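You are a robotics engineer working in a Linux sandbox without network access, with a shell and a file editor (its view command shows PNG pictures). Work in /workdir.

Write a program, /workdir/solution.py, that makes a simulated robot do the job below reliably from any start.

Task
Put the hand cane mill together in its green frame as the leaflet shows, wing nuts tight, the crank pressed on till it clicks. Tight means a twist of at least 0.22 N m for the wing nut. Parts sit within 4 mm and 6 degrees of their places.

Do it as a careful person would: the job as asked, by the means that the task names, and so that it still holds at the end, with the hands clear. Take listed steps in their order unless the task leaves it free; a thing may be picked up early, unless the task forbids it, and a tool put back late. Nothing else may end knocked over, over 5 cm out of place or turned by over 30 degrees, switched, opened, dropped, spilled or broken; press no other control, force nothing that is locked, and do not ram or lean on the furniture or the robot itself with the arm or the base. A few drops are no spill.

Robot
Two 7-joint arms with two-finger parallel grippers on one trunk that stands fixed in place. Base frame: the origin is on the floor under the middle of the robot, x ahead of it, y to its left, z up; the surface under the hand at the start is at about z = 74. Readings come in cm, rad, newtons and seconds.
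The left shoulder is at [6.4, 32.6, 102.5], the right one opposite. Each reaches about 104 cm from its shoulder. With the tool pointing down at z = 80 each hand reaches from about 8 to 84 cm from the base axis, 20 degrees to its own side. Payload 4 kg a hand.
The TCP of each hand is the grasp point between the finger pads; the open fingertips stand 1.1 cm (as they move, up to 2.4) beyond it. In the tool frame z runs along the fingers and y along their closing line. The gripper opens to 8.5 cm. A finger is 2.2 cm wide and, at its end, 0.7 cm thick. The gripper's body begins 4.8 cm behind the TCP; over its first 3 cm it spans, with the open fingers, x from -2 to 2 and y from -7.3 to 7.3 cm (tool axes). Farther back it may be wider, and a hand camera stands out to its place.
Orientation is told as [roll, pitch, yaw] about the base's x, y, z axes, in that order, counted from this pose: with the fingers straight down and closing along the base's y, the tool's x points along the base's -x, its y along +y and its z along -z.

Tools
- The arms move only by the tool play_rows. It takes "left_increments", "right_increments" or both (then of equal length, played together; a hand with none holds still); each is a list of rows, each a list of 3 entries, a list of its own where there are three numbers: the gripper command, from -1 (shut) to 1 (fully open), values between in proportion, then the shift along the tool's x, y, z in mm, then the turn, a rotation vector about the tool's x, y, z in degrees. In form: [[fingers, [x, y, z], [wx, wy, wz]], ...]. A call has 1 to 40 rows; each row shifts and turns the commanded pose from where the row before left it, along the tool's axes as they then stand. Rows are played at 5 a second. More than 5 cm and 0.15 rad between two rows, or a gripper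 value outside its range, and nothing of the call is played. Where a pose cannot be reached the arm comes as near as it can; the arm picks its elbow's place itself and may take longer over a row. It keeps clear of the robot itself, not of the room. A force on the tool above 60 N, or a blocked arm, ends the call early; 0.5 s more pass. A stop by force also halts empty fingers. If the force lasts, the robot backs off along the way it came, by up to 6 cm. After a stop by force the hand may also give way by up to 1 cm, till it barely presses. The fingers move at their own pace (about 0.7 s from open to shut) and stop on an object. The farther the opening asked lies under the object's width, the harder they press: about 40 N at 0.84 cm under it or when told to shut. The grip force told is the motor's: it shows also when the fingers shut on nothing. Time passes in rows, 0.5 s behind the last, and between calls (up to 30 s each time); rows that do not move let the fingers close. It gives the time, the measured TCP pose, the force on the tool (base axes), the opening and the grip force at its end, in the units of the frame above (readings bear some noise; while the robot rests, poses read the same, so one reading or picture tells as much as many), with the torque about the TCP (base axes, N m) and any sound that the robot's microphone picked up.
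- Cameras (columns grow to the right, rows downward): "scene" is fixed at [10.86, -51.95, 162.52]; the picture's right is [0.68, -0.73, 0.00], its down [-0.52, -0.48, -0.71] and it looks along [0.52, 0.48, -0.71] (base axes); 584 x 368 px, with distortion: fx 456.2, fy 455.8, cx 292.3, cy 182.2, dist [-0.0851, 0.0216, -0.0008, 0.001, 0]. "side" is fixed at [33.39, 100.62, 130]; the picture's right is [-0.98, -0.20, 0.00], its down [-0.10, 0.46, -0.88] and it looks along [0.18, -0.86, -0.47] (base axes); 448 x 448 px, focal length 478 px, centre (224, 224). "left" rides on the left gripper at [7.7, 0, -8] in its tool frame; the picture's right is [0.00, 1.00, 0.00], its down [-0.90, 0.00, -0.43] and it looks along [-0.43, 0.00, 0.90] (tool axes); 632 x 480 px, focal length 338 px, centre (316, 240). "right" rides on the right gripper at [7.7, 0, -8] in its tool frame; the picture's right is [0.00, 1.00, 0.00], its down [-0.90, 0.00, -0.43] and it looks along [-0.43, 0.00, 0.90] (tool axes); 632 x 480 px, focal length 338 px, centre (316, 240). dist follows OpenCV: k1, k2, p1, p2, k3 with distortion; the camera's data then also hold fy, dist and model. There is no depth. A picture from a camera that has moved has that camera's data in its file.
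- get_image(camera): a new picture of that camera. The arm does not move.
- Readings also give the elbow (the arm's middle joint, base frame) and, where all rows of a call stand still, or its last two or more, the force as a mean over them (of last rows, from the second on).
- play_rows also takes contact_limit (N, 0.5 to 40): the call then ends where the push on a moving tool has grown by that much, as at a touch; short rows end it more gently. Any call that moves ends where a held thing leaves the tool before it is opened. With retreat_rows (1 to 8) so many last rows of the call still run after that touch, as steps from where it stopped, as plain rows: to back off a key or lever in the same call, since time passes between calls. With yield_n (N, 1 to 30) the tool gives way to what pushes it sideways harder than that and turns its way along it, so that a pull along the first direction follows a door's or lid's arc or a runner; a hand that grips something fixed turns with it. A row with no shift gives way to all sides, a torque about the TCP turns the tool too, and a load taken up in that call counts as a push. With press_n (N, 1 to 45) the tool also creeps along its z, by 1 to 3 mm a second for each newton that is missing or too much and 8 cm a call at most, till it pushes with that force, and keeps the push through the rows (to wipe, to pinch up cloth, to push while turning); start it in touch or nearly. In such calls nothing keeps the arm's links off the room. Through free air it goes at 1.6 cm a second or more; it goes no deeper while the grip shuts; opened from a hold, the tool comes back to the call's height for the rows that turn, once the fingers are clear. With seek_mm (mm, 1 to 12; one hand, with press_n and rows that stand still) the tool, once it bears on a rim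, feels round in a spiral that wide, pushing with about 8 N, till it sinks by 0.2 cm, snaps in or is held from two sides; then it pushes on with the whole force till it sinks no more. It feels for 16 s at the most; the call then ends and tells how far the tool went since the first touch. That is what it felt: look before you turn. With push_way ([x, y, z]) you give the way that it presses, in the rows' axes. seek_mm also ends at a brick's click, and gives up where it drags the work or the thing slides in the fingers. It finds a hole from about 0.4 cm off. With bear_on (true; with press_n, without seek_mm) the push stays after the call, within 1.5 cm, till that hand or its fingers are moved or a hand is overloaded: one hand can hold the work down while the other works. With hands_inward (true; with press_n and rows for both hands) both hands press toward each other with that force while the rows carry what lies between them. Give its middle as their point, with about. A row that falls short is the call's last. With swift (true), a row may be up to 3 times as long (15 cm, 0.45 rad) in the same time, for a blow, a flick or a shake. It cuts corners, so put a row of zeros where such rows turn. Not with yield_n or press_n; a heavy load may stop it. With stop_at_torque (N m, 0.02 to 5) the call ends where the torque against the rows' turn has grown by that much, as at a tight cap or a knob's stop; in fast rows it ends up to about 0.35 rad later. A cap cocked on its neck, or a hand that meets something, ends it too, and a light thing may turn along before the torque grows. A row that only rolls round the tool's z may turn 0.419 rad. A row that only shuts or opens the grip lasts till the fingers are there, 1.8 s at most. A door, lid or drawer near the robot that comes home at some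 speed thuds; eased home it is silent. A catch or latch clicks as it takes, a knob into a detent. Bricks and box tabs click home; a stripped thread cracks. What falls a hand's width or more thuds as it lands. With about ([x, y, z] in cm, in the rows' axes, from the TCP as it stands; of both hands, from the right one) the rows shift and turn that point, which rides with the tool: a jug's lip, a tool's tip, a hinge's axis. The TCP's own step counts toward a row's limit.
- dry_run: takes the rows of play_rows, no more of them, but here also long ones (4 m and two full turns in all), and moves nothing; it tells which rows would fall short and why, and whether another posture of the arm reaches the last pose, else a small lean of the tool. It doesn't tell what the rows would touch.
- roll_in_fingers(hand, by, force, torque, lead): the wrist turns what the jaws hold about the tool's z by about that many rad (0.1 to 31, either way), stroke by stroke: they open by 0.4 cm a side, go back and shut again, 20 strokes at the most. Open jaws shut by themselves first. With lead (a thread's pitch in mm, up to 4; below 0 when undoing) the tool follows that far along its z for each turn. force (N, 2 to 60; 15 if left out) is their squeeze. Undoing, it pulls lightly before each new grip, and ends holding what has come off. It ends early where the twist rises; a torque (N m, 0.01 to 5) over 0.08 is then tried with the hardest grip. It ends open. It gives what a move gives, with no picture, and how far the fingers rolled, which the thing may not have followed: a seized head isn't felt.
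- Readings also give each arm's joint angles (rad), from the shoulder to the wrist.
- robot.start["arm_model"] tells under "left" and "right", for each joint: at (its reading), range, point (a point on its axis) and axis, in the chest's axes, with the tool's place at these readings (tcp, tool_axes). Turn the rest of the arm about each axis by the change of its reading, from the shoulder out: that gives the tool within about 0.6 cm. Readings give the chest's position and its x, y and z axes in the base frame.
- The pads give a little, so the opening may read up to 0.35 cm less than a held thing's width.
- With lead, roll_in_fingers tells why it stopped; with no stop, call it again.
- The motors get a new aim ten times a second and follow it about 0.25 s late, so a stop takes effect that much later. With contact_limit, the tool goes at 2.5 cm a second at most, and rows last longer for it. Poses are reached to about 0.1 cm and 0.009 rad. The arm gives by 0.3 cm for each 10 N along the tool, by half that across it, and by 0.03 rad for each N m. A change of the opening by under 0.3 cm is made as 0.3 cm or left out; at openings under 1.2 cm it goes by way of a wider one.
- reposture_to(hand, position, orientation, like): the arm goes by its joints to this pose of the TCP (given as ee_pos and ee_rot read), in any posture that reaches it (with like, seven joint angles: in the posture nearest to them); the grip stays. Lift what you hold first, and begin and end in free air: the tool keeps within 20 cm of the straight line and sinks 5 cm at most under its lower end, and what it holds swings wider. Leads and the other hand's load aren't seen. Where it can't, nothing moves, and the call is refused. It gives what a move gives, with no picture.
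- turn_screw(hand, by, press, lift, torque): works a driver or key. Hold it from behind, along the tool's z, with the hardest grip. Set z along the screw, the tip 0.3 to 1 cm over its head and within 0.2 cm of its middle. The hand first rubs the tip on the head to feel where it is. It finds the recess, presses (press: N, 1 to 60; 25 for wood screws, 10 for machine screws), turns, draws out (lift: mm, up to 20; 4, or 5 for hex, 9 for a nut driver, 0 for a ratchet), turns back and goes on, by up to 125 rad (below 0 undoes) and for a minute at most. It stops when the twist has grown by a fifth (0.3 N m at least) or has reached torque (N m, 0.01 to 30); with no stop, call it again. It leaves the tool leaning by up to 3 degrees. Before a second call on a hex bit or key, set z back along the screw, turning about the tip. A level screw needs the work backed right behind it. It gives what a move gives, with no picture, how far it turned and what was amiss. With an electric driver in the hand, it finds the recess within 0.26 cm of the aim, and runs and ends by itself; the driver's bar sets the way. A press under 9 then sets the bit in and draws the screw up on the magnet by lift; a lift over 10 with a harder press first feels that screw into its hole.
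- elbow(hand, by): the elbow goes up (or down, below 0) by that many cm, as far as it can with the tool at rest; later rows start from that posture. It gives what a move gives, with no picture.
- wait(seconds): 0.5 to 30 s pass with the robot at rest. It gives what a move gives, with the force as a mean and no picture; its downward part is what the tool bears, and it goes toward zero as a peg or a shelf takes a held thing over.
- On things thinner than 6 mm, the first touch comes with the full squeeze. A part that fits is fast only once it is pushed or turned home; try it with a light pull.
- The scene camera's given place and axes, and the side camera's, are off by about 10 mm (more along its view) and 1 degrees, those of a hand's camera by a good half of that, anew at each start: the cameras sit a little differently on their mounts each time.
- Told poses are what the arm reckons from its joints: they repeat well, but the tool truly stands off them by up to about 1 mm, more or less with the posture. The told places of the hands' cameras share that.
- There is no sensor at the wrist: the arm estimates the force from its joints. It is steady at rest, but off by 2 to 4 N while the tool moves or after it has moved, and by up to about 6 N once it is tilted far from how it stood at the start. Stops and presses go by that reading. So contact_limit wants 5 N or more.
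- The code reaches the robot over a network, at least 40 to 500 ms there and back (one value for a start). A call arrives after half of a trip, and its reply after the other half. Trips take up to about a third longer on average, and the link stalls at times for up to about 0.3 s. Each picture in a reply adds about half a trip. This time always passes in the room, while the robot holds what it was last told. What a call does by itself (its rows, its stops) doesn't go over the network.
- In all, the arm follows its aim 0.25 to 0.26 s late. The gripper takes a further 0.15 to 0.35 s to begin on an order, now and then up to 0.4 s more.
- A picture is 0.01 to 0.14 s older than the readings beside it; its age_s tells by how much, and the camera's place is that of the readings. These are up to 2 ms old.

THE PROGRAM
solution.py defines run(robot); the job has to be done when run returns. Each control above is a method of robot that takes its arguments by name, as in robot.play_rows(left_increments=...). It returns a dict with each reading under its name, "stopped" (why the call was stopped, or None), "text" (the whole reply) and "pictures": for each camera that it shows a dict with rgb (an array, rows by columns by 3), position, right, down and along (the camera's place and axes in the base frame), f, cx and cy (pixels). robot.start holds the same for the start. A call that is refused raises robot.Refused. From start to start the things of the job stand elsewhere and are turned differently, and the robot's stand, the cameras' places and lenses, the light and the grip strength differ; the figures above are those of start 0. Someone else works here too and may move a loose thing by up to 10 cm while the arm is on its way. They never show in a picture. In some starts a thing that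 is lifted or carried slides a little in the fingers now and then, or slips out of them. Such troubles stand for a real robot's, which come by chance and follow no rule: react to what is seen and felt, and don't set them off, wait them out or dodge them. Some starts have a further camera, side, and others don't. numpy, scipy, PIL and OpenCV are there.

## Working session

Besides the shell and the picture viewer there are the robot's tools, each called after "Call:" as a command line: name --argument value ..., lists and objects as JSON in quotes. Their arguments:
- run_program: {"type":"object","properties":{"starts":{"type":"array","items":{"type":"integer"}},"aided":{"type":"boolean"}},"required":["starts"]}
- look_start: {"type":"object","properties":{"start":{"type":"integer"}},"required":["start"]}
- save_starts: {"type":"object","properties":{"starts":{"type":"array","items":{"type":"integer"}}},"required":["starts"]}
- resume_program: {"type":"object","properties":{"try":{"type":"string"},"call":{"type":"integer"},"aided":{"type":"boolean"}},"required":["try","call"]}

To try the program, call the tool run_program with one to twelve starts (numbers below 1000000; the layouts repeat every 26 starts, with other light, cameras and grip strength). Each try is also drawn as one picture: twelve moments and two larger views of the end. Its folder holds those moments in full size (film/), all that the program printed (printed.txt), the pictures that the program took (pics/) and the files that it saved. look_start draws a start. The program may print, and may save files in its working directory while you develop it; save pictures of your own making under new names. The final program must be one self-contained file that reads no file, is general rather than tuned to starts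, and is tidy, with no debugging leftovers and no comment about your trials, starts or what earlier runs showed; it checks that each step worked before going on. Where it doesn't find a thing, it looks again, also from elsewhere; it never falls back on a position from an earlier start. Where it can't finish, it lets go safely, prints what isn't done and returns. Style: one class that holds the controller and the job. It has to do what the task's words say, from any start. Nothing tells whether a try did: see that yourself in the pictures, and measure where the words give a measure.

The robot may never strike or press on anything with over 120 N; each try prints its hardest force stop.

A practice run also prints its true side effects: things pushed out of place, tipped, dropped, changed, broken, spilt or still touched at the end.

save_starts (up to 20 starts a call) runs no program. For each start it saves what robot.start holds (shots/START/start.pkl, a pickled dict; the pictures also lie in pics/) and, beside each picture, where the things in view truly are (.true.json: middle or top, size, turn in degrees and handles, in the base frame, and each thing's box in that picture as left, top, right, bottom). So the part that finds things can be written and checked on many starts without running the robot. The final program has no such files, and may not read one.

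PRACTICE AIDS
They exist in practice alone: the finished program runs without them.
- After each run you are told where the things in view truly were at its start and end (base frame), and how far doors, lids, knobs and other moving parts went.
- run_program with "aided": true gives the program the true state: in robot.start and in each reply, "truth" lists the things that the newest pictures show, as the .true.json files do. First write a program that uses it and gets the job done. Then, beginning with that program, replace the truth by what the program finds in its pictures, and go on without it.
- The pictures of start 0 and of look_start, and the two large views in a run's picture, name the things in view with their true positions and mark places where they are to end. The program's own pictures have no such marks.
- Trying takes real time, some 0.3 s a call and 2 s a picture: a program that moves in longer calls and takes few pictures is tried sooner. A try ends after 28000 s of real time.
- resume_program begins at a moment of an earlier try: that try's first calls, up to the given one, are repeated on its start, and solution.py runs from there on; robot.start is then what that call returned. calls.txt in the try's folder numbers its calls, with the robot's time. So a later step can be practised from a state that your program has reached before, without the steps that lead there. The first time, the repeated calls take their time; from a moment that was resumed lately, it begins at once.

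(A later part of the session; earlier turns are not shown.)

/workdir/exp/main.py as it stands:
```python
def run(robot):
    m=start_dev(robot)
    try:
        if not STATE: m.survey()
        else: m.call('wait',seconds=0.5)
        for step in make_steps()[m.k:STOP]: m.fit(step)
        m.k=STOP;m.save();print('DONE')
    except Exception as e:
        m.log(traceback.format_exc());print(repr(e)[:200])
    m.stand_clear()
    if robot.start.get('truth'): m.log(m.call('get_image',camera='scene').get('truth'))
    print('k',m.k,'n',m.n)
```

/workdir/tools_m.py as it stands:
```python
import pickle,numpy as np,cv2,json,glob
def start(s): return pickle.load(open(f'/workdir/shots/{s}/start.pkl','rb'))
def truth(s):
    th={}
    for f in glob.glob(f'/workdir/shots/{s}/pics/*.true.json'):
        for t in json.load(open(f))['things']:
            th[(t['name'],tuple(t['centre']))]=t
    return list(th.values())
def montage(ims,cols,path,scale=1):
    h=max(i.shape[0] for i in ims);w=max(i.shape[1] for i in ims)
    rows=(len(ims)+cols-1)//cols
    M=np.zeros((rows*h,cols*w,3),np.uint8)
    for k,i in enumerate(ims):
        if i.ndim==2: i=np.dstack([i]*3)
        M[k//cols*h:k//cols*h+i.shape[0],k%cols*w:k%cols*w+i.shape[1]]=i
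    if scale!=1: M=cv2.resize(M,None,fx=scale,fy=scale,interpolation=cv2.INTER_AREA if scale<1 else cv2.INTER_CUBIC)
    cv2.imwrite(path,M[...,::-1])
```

Call:
resume_program --try "014_start0" --call 277

```text
start 0: the program ran to its end; ended at 734 s after 242 calls; force stops 0; side effects: none; picture: runs/030_start0/film.png
truly, at the start (base frame, cm): juice pan middle [69.0, 30.2, 75.6], turned -62.0 degrees; pulp strainer middle [63.7, 50.7, 75.4], turned -47.0 degrees; short roller middle [52.9, 31.6, 77.6], turned -157.0 degrees; long roller middle [46.0, 27.1, 77.6], turned -157.0 degrees; tall bearing block middle [44.8, 4.9, 76.3], turned -50.0 degrees; short bearing block middle [51.4, 2.9, 75.6], turned -178.0 degrees; tall bearing block middle [68.4, -9.4, 76.3], turned -86.0 degrees; short bearing block middle [77.4, -39.2, 75.6], turned 34.0 degrees; gear guard middle [83.6, -30.3, 79.5], turned -138.0 degrees; top bridge middle [50.4, -11.4, 75.3], turned 53.0 degrees; feed chute middle [87.5, -20.9, 75.0], turned 174.0 degrees; wing nut middle [68.8, -36.8, 74.6], turned -76.0 degrees; wing nut middle [55.9, -27.5, 74.6], turned 33.0 degrees; mill crank middle [72.0, -28.1, 75.2], turned 1.0 degrees; roller rest middle [49.4, 29.2, 75.9], turned -67.0 degrees
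truly, at the end (base frame, cm): juice pan middle [62.8, 10.0, 76.6], turned -90.0 degrees; pulp strainer middle [62.8, 9.9, 78.6], turned -90.0 degrees; short roller middle [64.0, 10.8, 82.5], turned -180.0 degrees; long roller middle [64.0, 9.5, 87.1], turned 180.0 degrees; tall bearing block middle [64.0, 4.4, 84.8], turned -90.0 degrees; short bearing block middle [64.0, 4.4, 88.8], turned 90.0 degrees; gear guard middle [64.0, 19.1, 84.7], turned -90.0 degrees; top bridge middle [64.1, 10.1, 91.8], turned -90.0 degrees; feed chute middle [87.5, -20.9, 75.0], turned 174.0 degrees; wing nut middle [68.8, -36.8, 74.6], turned -76.0 degrees; wing nut middle [52.5, -28.7, 75.0], turned 31.0 degrees; mill crank middle [72.0, -28.1, 75.2], turned 1.0 degrees; roller rest middle [49.5, 29.2, 75.9], turned -67.0 degrees
497 the fingers missed the wing nut
519 the fingers missed the wing nut
```

```bash
cd /workdir && grep -v "drift\|off seat\|route\|cl7\|limit.: 7\|PLAN\| place " runs/030_start0/log.txt | cut -c1-105 | sed 's/{.contact_limit.: \([0-9]*\)}/cl\1/' | grep "TRY\|rows 1 \|cl5\|grip\|TROUB" | grep -v "w 4.[56].* $" | head -70; python - <<'P'
from lab import *
fs=sorted(glob.glob('runs/030_start0/c0*.jpg'));print([f[-8:-4] for f in fs])
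montage([cv2.imread(f)[...,::-1] for f in fs[:24]],6,'tmp/a.png',0.6)
P
```

```text
278 t449 TRY 0.0 [-0.22  0.96 -0.18]
283 t458 TRY 0.0 [ 0.19  0.96 -0.19]
286 t460 TRY 0.0 [-0.19  0.96 -0.19]
294 t471   rows 11 cl5 [56.09, -27.92, 76.12] F [1.7, 0.1, 0.5] T 0.17 w 4.64 stopped in
296 t473   rows 1 {} [56.18, -27.86, 76.29] F [2.1, 2.4, 2.2] T -0.05 w 3.39 
298 t475   rows 1 {} [56.15, -27.87, 76.3] F [2.0, 2.2, 2.4] T -0.05 w 3.35 
301 t476  grip wing nut q0.73 L558 d [0.04 0.03 0.05] [-0.01  0.04 -0.03] w 3.35
303 t480   rows 4 cl5 [56.17, -27.92, 76.28] F [3.0, 1.1, 0.3] T 0.27 w 3.35 
305 t482 TRY 0.0 [-0.19  0.96 -0.18]
313 t494   rows 11 cl5 [56.11, -27.91, 76.11] F [2.3, 0.2, -0.5] T 0.26 w 4.6 stopped in
315 t495   rows 1 {} [56.24, -28.06, 76.28] F [1.4, -1.0, 3.1] T 0.11 w 3.35 
317 t497   rows 1 {} [56.24, -28.04, 76.28] F [1.4, -0.8, 3.1] T 0.08 w 3.35 
320 t498  grip wing nut q0.66 L560 d [-0.01  0.03  0.01] [-0.03  0.    0.01] w 3.35
322 t502   rows 4 cl5 [56.21, -28.03, 76.28] F [3.0, 2.2, 0.6] T 0.25 w 3.35 
324 t504 TRY 0.06 [-0.19  0.96 -0.19]
334 t518   rows 1 {} [56.02, -28.11, 76.27] F [0.2, 1.9, 2.9] T 0.13 w 3.35 
336 t519   rows 1 {} [56.02, -28.1, 76.27] F [0.1, 2.0, 2.2] T 0.12 w 3.35 
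339 t521  grip wing nut q0.62 L559 d [0.02 0.03 0.02] [-0.05  0.02  0.05] w 3.35
341 t524   rows 4 cl5 [55.99, -28.1, 76.28] F [0.0, 1.6, 0.6] T 0.18 w 3.35 
343 t527 TRY 0.06 [-0.19  0.96 -0.19]
351 t538   rows 10 cl5 [55.98, -28.16, 76.12] F [1.9, 2.6, 1.3] T 0.41 w 4.56 stopped in
353 t541   rows 1 {} [55.91, -28.13, 76.27] F [0.7, 0.0, 2.6] T 0.14 w 3.35 
355 t542   rows 1 {} [55.91, -28.13, 76.28] F [1.2, 0.0, 3.0] T 0.15 w 3.35 
358 t543  grip wing nut q0.70 L555 d [0.04 0.03 0.05] [-0.07  0.03  0.07] w 3.35
360 t547   rows 4 cl5 [55.9, -28.09, 76.29] F [3.3, 0.7, 2.5] T 0.3 w 3.35 
362 t549 TRY 0.12 [-0.18  0.96 -0.19]
365 t551 TRY 0.12 [ 0.19  0.96 -0.19]
368 t554 TRY 0.12 [-0.19  0.96 -0.19]
376 t565   rows 11 cl5 [55.73, -28.15, 76.1] F [-0.7, 1.5, 1.8] T 0.17 w 4.56 stopped in
378 t567   rows 1 {} [55.72, -28.18, 76.28] F [1.8, -0.2, 2.3] T 0.0 w 3.35 
380 t568   rows 1 {} [55.72, -28.18, 76.29] F [1.9, 0.3, 2.2] T -0.01 w 3.35 
383 t570  grip wing nut q0.65 L557 d [0.   0.03 0.01] [-0.04  0.03  0.02] w 3.35
385 t573   rows 4 cl5 [55.64, -28.14, 76.3] F [1.2, 1.5, 1.1] T 0.24 w 3.35 
387 t575 TRY 0.12 [-0.19  0.96 -0.19]
395 t586   rows 10 cl5 [55.49, -28.14, 76.13] F [0.9, 1.1, 2.3] T 0.32 w 4.56 stopped in
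397 t589   rows 1 {} [55.55, -28.17, 76.28] F [1.5, 2.1, 0.5] T -0.03 w 3.39 
399 t590   rows 1 {} [55.56, -28.16, 76.28] F [1.7, 2.3, 1.2] T -0.02 w 3.39 
402 t592  grip wing nut q0.70 L554 d [-0.03  0.03 -0.03] [ 0.01 -0.01 -0.04] w 3.39
404 t595   rows 4 cl5 [55.55, -28.15, 76.29] F [2.8, 1.2, 1.1] T 0.38 w 3.39 
406 t597 TRY 0.18 [-0.19  0.96 -0.19]
414 t609   rows 11 cl5 [55.48, -28.12, 76.13] F [3.3, -0.9, 1.3] T 0.15 w 4.6 stopped in
416 t611   rows 1 {} [55.48, -28.14, 76.3] F [3.5, 1.7, -1.4] T 0.16 w 3.35 
418 t612   rows 1 {} [55.48, -28.14, 76.3] F [3.3, 2.0, -1.4] T 0.16 w 3.35 
421 t614  grip wing nut q0.75 L554 d [-0.02  0.03 -0.02] [-0.05  0.03  0.03] w 3.35
423 t618   rows 4 cl5 [55.42, -28.07, 76.3] F [1.9, 2.4, 2.3] T 0.35 w 3.35 
425 t620 TRY 0.18 [-0.19  0.96 -0.19]
433 t631   rows 11 cl5 [55.47, -28.11, 76.12] F [2.9, 2.7, 1.6] T 0.33 w 4.56 stopped in
435 t633   rows 1 {} [55.4, -28.06, 76.29] F [2.8, 0.3, -0.8] T 0.15 w 3.39 
437 t634   rows 1 {} [55.4, -28.06, 76.3] F [3.0, 0.1, -0.8] T 0.15 w 3.39 
440 t636  grip wing nut q0.67 L554 d [-0.01  0.02 -0.01] [ 0.04 -0.01 -0.06] w 3.39
442 t640   rows 4 cl5 [55.33, -28.05, 76.28] F [1.1, 2.3, 0.6] T 0.24 w 3.39 
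444 t642 TRY 0.24 [-0.19  0.96 -0.19]
452 t653   rows 11 cl5 [55.3, -28.04, 76.13] F [2.0, 1.1, 0.2] T 0.22 w 4.6 stopped in r
454 t655   rows 1 {} [55.3, -28.04, 76.32] F [3.5, 2.2, -0.7] T 0.11 w 3.35 
456 t657   rows 1 {} [55.29, -28.03, 76.33] F [3.6, 2.1, -0.6] T 0.12 w 3.35 
459 t659  grip wing nut q0.74 L550 d [-0.01  0.03 -0.01] [ 0.    0.01 -0.04] w 3.35
461 t662   rows 4 cl5 [55.23, -28.02, 76.34] F [2.0, 2.0, -0.2] T 0.25 w 3.35 
463 t664 TRY 0.24 [-0.19  0.96 -0.2 ]
473 t677   rows 1 {} [55.16, -28.08, 76.33] F [2.4, 1.1, -1.2] T 0.0 w 3.35 
475 t678   rows 1 {} [55.16, -28.07, 76.34] F [2.5, 1.3, -1.1] T 0.0 w 3.35 
478 t680  grip wing nut q0.76 L550 d [0.01 0.04 0.01] [-0.03  0.04 -0.01] w 3.35
480 t684   rows 4 cl5 [55.06, -28.06, 76.33] F [1.9, 1.9, 0.1] T 0.31 w 3.35 
482 t686 TRY 0.3 [-0.19  0.96 -0.19]
492 t699   rows 1 {} [55.15, -28.12, 76.52] F [1.8, 1.8, 2.4] T 0.26 w 3.2 stopped in row 1 (right hand):
494 t700   rows 1 {} [55.45, -28.0, 77.17] F [2.3, 2.2, 9.6] T 0.12 w 1.72 
497 t704 TROUBLE the fingers missed the wing nut ['File "solution.py", line 1683, in run', 'File "solutio
500 t708   rows 1 {} [51.28, -28.34, 92.56] F [1.9, 1.0, 0.5] T -0.11 w 8.46 
504 t712 TRY 0.3 [-0.19  0.96 -0.19]
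514 t728   rows 1 {} [55.62, -28.62, 76.58] F [-0.3, 2.4, 1.2] T -0.06 w 2.85 
516 t731   rows 1 {} [55.72, -28.48, 76.67] F [2.3, 3.8, 5.6] T 0.0 w 1.36 
['0297', '0299', '0316', '0318', '0335', '0337', '0354', '0356', '0379', '0381', '0398', '0400', '0417', '0419', '0436', '0438', '0455', '0457', '0474', '0476', '0493', '0495', '0515', '0517']
```

```bash
cd /workdir; ls; wc -l src/*.py; cat build.sh dev.sh
```

```text
__pycache__
build.sh
det.py
dev.sh
ed.py
exp
fake.py
lab.py
old
ov.py
pics
plantest.py
runs
shots
solution.py
src
start0
tmp
tools_ba.py
tools_fit.py
tools_g.py
tools_m.py
tools_r.py
   81 src/a_head.py
  102 src/b_model.py
  126 src/c_shapes.py
  104 src/d_see.py
  100 src/e_find.py
  123 src/f_arm.py
  130 src/g_kinds.py
  145 src/h_move.py
  182 src/i_sight.py
  144 src/j_plan.py
  204 src/k_skills.py
  111 src/l_job.py
    4 src/z_run.py
 1556 total
#!/bin/bash
# build.sh            -> final solution; build.sh exp/x.py -> sources + experiment (own run())
cd /workdir
if [ -z "$1" ]; then cat src/[a-z]_*.py > solution.py; else cat src/[a-y]_*.py "$@" > solution.py; fi
python -m py_compile solution.py && wc -l solution.py
#!/bin/bash
# dev.sh STOP [state.pkl] [main file]
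cd /workdir
python - "$@" <<'P'
import sys,zlib,base64
st=repr(base64.b64encode(zlib.compress(open(sys.argv[2],'rb').read())).decode()) if len(sys.argv)>2 and sys.argv[2]!='-' else 'None'
open('tmp/state.py','w').write('STOP=%s\nSTATE=%s\n'%(sys.argv[1],st))
P
./build.sh exp/dev.py tmp/state.py ${3:-exp/main.py}
```

```bash
cd /workdir; cat src/a_head.py src/b_model.py src/g_kinds.py
```

```text
"""Puts the hand cane mill together, in the order of its leaflet.

Every part has a model made of convex solids. The hand cameras are calibrated on the frame, parts are
found by fitting the edges of their models to the pictures, and the same models keep the hands clear.
Lengths are in cm, poses are 4 x 4 matrices.
"""
import functools
import itertools
from types import SimpleNamespace as Record

import cv2
import numpy as np
from scipy.spatial import ConvexHull
from scipy.spatial.transform import Rotation

X, Y, Z = np.eye(3)


# ---------------------------------------------------------------- poses

def pose(at=(0, 0, 0), rot=None):
    out = np.eye(4)
    out[:3, 3] = at
    if rot is not None:
        out[:3, :3] = rot
    return out


def shift(x=0.0, y=0.0, z=0.0):
    return pose((x, y, z))


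def turn(axis, degrees):
    return pose(rot=Rotation.from_rotvec(np.radians(degrees) * np.asarray(axis, float)).as_matrix())


def twist(v):
    """The pose for a shift and a rotation vector."""
    return pose(v[:3], Rotation.from_rotvec(v[3:6]).as_matrix())


def untwist(T):
    return np.r_[T[:3, 3], Rotation.from_matrix(T[:3, :3]).as_rotvec()]


def inv(T):
    return pose(-T[:3, :3].T @ T[:3, 3], T[:3, :3].T)


def place(T, points):
    return np.asarray(points) @ T[:3, :3].T + T[:3, 3]


def moved(T, by):
    """T shifted along the base's axes."""
    return pose(by) @ T


def apart(A, B):
    """Distance and angle (degrees) between two poses."""
    v = untwist(inv(A) @ B)
    return np.linalg.norm(v[:3]), np.degrees(np.linalg.norm(v[3:]))


def unlike(A, B):
    """One measure for how far two poses differ; 20 degrees count as a centimetre."""
    return np.dot(apart(A, B), (1, 0.05))


def between(A, B, share):
    v = untwist(inv(A) @ B)
    return A @ twist(v * share)


def azimuth(v):
    return np.degrees(np.arctan2(v[1], v[0]))


def unit(v):
    return v / np.maximum(np.linalg.norm(v, axis=-1, keepdims=True), 1e-9)



# ---------------------------------------------------------------- solids and their edges

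def box(xs, ys, zs):
    return np.array(list(itertools.product(xs, ys, zs)), float)


def prism(axis, ends, outline):
    """A convex outline, given in the other two axes, drawn out along an axis (0, 1 or 2)."""
    return np.vstack([np.insert(np.array(outline, float), axis, end, axis=1) for end in ends])


def circle(axis, level, at, radius, sides=24):
    angles = (np.arange(sides) + 0.5) * 2 * np.pi / sides
    return prism(axis, [level], np.array(at) + radius * np.c_[np.cos(angles), np.sin(angles)])


def rod(axis, at, *stations, sides=24):
    """A round solid from its (level, radius) stations."""
    return np.vstack([circle(axis, level, at, radius, sides) for level, radius in stations])


def both(axis, *solids):
    """The solids and their mirror images."""
    return [solid * np.where(np.arange(3) == axis, sign, 1) for solid in solids for sign in (1, -1)]


def make_model(solids, outlines=(), step=0.25):
    """A union of convex solids, with points along its edges and along outlines drawn on it."""
    planes, edges = [], []
    for solid in solids:
        hull = ConvexHull(solid)
        faces = hull.equations
        planes.append(faces[np.unique(faces.round(4) + 0.0, axis=0, return_index=True)[1]])
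        for face, k in np.argwhere(hull.neighbors > np.arange(len(faces))[:, None]):
            normals = faces[[face, hull.neighbors[face, k]], :3]
            if normals[0] @ normals[1] < 0.9999:
                edges.append(np.r_[solid[np.delete(hull.simplices[face], k)], normals])
    for outline in outlines:
        edges += [np.r_[[a, b], np.zeros((2, 3))] for a, b in zip(outline, np.roll(outline, 1, axis=0))]
    corners, edges = np.vstack(solids), np.array(edges)
    model = Record(solids=solids, corners=corners, low=corners.min(0), high=corners.max(0),
                   planes=np.vstack(planes).astype(np.float32), starts=np.cumsum([0] + [len(p) for p in planes[:-1]]))
    model.middle = (model.low + model.high) / 2
    model.radius = np.linalg.norm(corners - model.middle, axis=1).max()

    spans = edges[:, 1] - edges[:, 0]
    counts = np.ceil(np.linalg.norm(spans, axis=1) / step).astype(int)
    edge = np.repeat(np.arange(len(edges)), counts)
    steps, sides = (spans / counts[:, None])[edge], edges[edge, 2:]
    points = edges[edge, 0] + steps * np.concatenate([np.arange(n) + 0.5 for n in counts])[:, None]
    across = np.cross(unit(steps), sides[:, 0])
    filled = np.mean([distance(model, points + 0.02 * (np.cos(a) * sides[:, 0] + np.sin(a) * across)) < 1e-4
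                      for a in (np.arange(12) + 0.5) * np.pi / 6], axis=0)
    smooth = (sides[:, 0] * sides[:, 1]).sum(1) > 0.85
    keep = ~sides.any((1, 2)) | np.where(smooth, filled < 0.6, (np.abs(filled - 0.5) > 0.09) & (filled < 0.9))
    model.points, model.steps, model.sides, model.smooth = points[keep], steps[keep], sides[keep], smooth[keep]
    probes = np.r_[corners, points[filled < 0.7]]
    model.probes = probes[np.unique(np.round(probes / 0.3), axis=0, return_index=True)[1]]
    return model


def distance(model, points):
    """How far the points lie outside the model, at least; below zero inside."""
    heights = model.planes[:, :3] @ points.astype(np.float32).T + model.planes[:, 3:]
    ends = np.r_[model.starts[1:], len(heights)]
    return np.min([heights[a:b].max(0) for a, b in zip(model.starts, ends)], axis=0)


def gap(a, A, b, B, enough=2.0):
    """The room between two models at the poses A and B, up to what is enough."""
    between_them = inv(B) @ A
    if np.linalg.norm(place(between_them, a.middle) - b.middle) > a.radius + b.radius + enough:
        return enough
    for one, other, T in ((a, b, between_them), (b, a, inv(between_them))):
        points = place(T, one.probes)
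        points = points[((points > other.low - enough) & (points < other.high + enough)).all(1)]
        if len(points):
            enough = min(enough, float(distance(other, points).min()))
    return enough


def hides(model, points, eye, grow=-0.02):
    """Which points the model hides from the eye."""
    hidden = np.zeros(len(points), bool)
    near = np.linalg.norm(np.cross(unit(points - eye), model.middle - eye), axis=1) < model.radius + max(grow, 0)
    if near.any():
        at_point = points[near].astype(np.float32) @ model.planes[:, :3].T + (model.planes[:, 3] - np.float32(grow))
        drop = at_point - (model.planes[:, :3] @ eye + model.planes[:, 3] - grow).astype(np.float32)
        crossing = at_point / np.where(np.abs(drop) < 1e-6, np.float32(1e-6), drop)
        enter = np.maximum.reduceat(np.where(drop > -1e-6, crossing, 0), model.starts, axis=1)
        leave = np.minimum.reduceat(np.where(drop > -1e-6, 1, crossing), model.starts, axis=1)
        hidden[near] = (np.maximum(enter, 0) < np.minimum(leave, 1)).any(1)
    return hidden


def visible(model, eye):
    """The edge points in sight of the eye, which is given in the model's axes."""
    facing = np.einsum("nij,nj->ni", model.sides, eye - model.points)
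    seen = np.flatnonzero(np.where(model.smooth, facing[:, 0] * facing[:, 1] < 0, facing.max(1) >= 0))
    return seen[~hides(model, model.points[seen], eye)]


# ---------------------------------------------------------------- the things, their grips and their places

UPRIGHT, HALF_TURN = np.eye(4), turn(Z, 180)
SLACK, RELEASE = 1.2, 0.7


def make_lie(model, rest, period=360, height=None, tilts=(0,)):
    """A way to lie on the table. It looks the same after turning by the period, and may be put down at the tilts."""
    def lowered(T):
        corners = place(T, model.corners)
        middle = (corners.min(0) + corners.max(0)) / 2
        return shift(-middle[0], -middle[1], height or -corners[:, 2].min()) @ T

    return Record(pose=lowered(rest), period=period, tilted=[lowered(turn(X, tilt) @ rest) for tilt in tilts], table=None)


def make_kinds():
    """All kinds of things, the large ones first.

    A lie is (rest, period, height, tilts). Twins are the turns that leave a thing as it is. A pinch is
    (a point between the pads, their closing line, their opening, how far the tips pass the point, its cost);
    the hand may stand at any multiple of the swing about that line.
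    """
    def kind(name, model, lies, twins=(), pinches=(), count=1, wobble=0.004, swing=15):
        return Record(name=name, model=model, lies=[make_lie(model, *lie) for lie in lies], twins=[UPRIGHT, *twins],
                      pinches=pinches, count=count, wobble=wobble, swing=swing, grasps=None)

    def roller(name, long):
        return kind(name, roller_model(long), [(UPRIGHT, 360, 3.53, ()), (turn(X, 2.3), 360, None, ())],
                    [turn(Y, angle) for angle in (-30, -15, 15, 30)],
                    [((0, y, 0), X, 4.36, 1.0, 0.3 * abs(y - 0.8)) for y in (-0.7, 0.8, 2.0)])

    def block(name, height, grooves):
        lies = [(UPRIGHT, 180), (turn(X, 90),), (turn(Y, 90),), (turn(X, 180), 180)]
        pinches = [((0, 0, height - 0.6), Y, 2.1, depth, cost) for depth, cost in ((0.6, 0), (0.25, 0.3))]
        pinches += [((0, 0, z), axis, width, 0.55, 0.6) for axis, width in ((X, 3.0), (Y, 2.1)) for z in (height / 2, 0.8)]
        return kind(name, block_model(height, grooves), lies[:5 - grooves], [HALF_TURN], pinches, 2)

    kinds = [
        kind("frame", frame_model(), [(UPRIGHT,)]), kind("leaflet", leaflet_model(), [(UPRIGHT,)]),
        roller("long roller", True), roller("short roller", False), kind("roller rest", rest_model(), [(UPRIGHT, 180)]),
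        kind("juice pan", pan_model(), [(UPRIGHT, 180), (turn(X, 90),), (turn(X, 180), 180)], [HALF_TURN],
             [((6.41, 0, 2.0), X, 0.14, 0.9, 0), ((0, 4.11, 2.0), Y, 0.14, 0.9, 0)]),
        kind("pulp strainer", strainer_model(), [(UPRIGHT, 180), (turn(X, 180), 180, None, ())], [HALF_TURN],
             [((5.955, 0, 2.0), X, 0.15, 0.55, 0)]
             + [((x, 4.01, z), Y, 0.84, 0.5, 1.5) for x in (0, 3, -3) for z in (0.8, 1.1)]),
        kind("gear guard", guard_model(), [(UPRIGHT,), (turn(X, 90),), (turn(X, -91),), (turn(Y, 90),), (turn(Y, -90),)], [],
             [((0, 1.35, 9.9), X, 0.42, 1.0, 0.3), ((0, -1.0, 10.0), X, 6.18, 1.0, 0), ((0, -1.0, 7.0), X, 6.18, 0.7, 0.5),
              ((0, -0.06, 10.4), Y, 4.07, 0.8, 1.2)]),
        kind("top bridge", bridge_model(), [(UPRIGHT, 180), (turn(X, 180), 180, None, ())], [HALF_TURN],
             [((0, 0, 1.8), X, 1.04, 0.7, 0), ((0, 0, 0.5), X, 5.38, 0.3, 0.8), ((0, 0, 1.8), Y, 4.24, 0.7, 1.0)]),
        kind("feed chute", chute_model(), [(UPRIGHT,), (turn(X, 180),)], [],
             [((-1.3, 0, 1.2), Y, 5.92, 0.8, 0), ((-1.3, 0, 1.2), Y, 5.92, 0.35, 0.3)]
             + [pinch for y in (2.855, -2.855) for pinch in (((-1.3, y, 1.3), Y, 0.21, 0.6, 0.8), ((0, y, 1.45), X, 5.66, 0.6, 1.2))]),
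        kind("crank", crank_model(), [(UPRIGHT,), (turn(X, 180),)], [],
             [((0, -0.5, 0), X, 2.4, 0.8, 0), ((0, -0.25, 0), X, 2.4, 0.6, 0.2), ((3.2, -2.05, 0), Y, 0.6, 0.7, 1.0), ((8.5, -5, 0), X, 2.34, 0.8, 1.5)]),
        block("tall block", 4.68, 2), block("short block", 3.22, 1),
        kind("wing nut", nut_model(),
             [(turn(X, 101) @ turn(Z, roll),) for roll in (11, -11)]
             + [(UPRIGHT, 180, None, (0, 35, -35)), (turn(X, 180), 180)], [HALF_TURN],
             [((0, 0, 1.7), Y, 0.3, 0.3, 0)] + [((0, 0, 1.5), place(turn(Z, roll), X), 3.4, 0.32, 0.3) for roll in (11, -11)],
             2, 0.01, 5)]
    return {kind.name: kind for kind in kinds}


def make_steps():
    """The leaflet's steps: a part, its seats in the frame with their costs, and the way in, as shifts from the seat.

    Drops are heights above the seat from which the part may be left to slide home, or is screwed home.
    """
    def step(name, at, *entry, turns=((UPRIGHT, 0),), drops=(0,)):
        return Record(name=name, seats=[(pose(at) @ T, cost) for T, cost in turns], entry=np.array(entry, float), drops=drops)

    sides = (5.6, -5.6)
    return [step("juice pan", (-1.2, 0, 0.9), (0, 0, 17), (0, 0, 1.0)),
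            step("pulp strainer", (-1.2, 0, 3.07), (-9, 0, 10), (-7.5, 0, 2.2), (0, 0, 1.4)),
            step("short roller", (0, 0, 8.41), (0, 0, 10), (0, 0, 2.6)),
            *[step("tall block", (0, y, 8.41), (0, 0, 10.5), (0, 0, 8.3)) for y in sides],
            step("long roller", (0, 0, 13.09), (0, 0, 5.5), (0, 0, 2.6)),
            *[step("short block", (0, y, 13.09), (0, 0, 5.8), (0, 0, 3.6), drops=(0, 1.0)) for y in sides],
            step("gear guard", (0, 9.0, 5.02), (0, 4, 4), (0, 0, 2.3)),
            step("top bridge", (0, 0, 16.4), (0, 0, 3.6), (0, 0, 2.4)),
            *[step("wing nut", (*stud, 17.2), (0, 0, 2.5), (0, 0, 1.7), drops=(0.8,)) for stud in STUDS],
            step("feed chute", (-5.78, 0, 9.9), (-3, 0, 4), (0, 0, 1.9)),
            step("crank", (0, -7.9, 13.09), (0, -5, 0), (0, -1.9, 0),
                 turns=[(turn(Y, angle), abs(angle - 90) / 90) for angle in (90, 45, 135, 0, 180)])]


def grasps_of(kind):
    """All ways to hold a kind of thing: the tool in the thing's axes, the opening and a cost."""
    if kind.grasps is None:
        found = {}
        for (at, axis, width, depth, cost), angle, flip in itertools.product(kind.pinches, range(0, 360, kind.swing), (0, 180)):
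            aim = pose(at, np.c_[np.cross(axis, -Z), axis, -Z]) @ turn(Y, angle) @ turn(Z, flip)
            for less in np.arange(0, max(depth, 0.1), 0.2):
                tool = aim @ shift(z=depth - less - fingertip(width))
                if all(gap(hand_model(round(width + more, 2)).whole, tool @ shift(z=-back), kind.model, UPRIGHT, 0.2) > least
                       for more, back, least in ((0.1, 0, 0.02), (SLACK, 0, 0.1), (SLACK, 1.5, 0.1), (SLACK, 3, 0.1))):
                    found.update({tuple((twin @ tool).round(2).ravel() + 0.0):
                                  Record(tool=twin @ tool, width=width, cost=cost + less) for twin in kind.twins})
                    break
        kind.grasps = list(found.values())
    return kind.grasps


def cheapest_chain(costs, ends):
    """The cheapest way to hand a thing on from stop 0 to one of the ends.

    costs[stop, hold] is what a hold costs at a stop. Returns its cost and its legs as (from, hold, to).
    """
    arrive, layers = np.r_[0, np.full(len(costs) - 1, np.inf)], []
    for _ in range(4):
        taking = arrive[:, None] + costs
        putting = taking.min(0) + costs + 2.5
        arrive = putting.min(1)
        layers.append((taking.argmin(0), putting.argmin(1), arrive))
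    total, depth, stop = min((layer[2][end], depth, end) for depth, layer in enumerate(layers) for end in ends)
    legs = []
    for sources, holds, _ in layers[depth::-1]:
        legs.insert(0, (sources[holds[stop]], holds[stop], stop))
        stop = legs[0][0]
    return total, legs


def lies_like(thing):
    """The lies that are like the thing's present one."""
    likeness = [max(lie.pose[2, :3] @ (thing.pose @ twin)[2, :3] for twin in thing.kind.twins) for lie in thing.kind.lies]
    return [lie for lie, alike in zip(thing.kind.lies, likeness) if alike > max(likeness) - 0.1]
```

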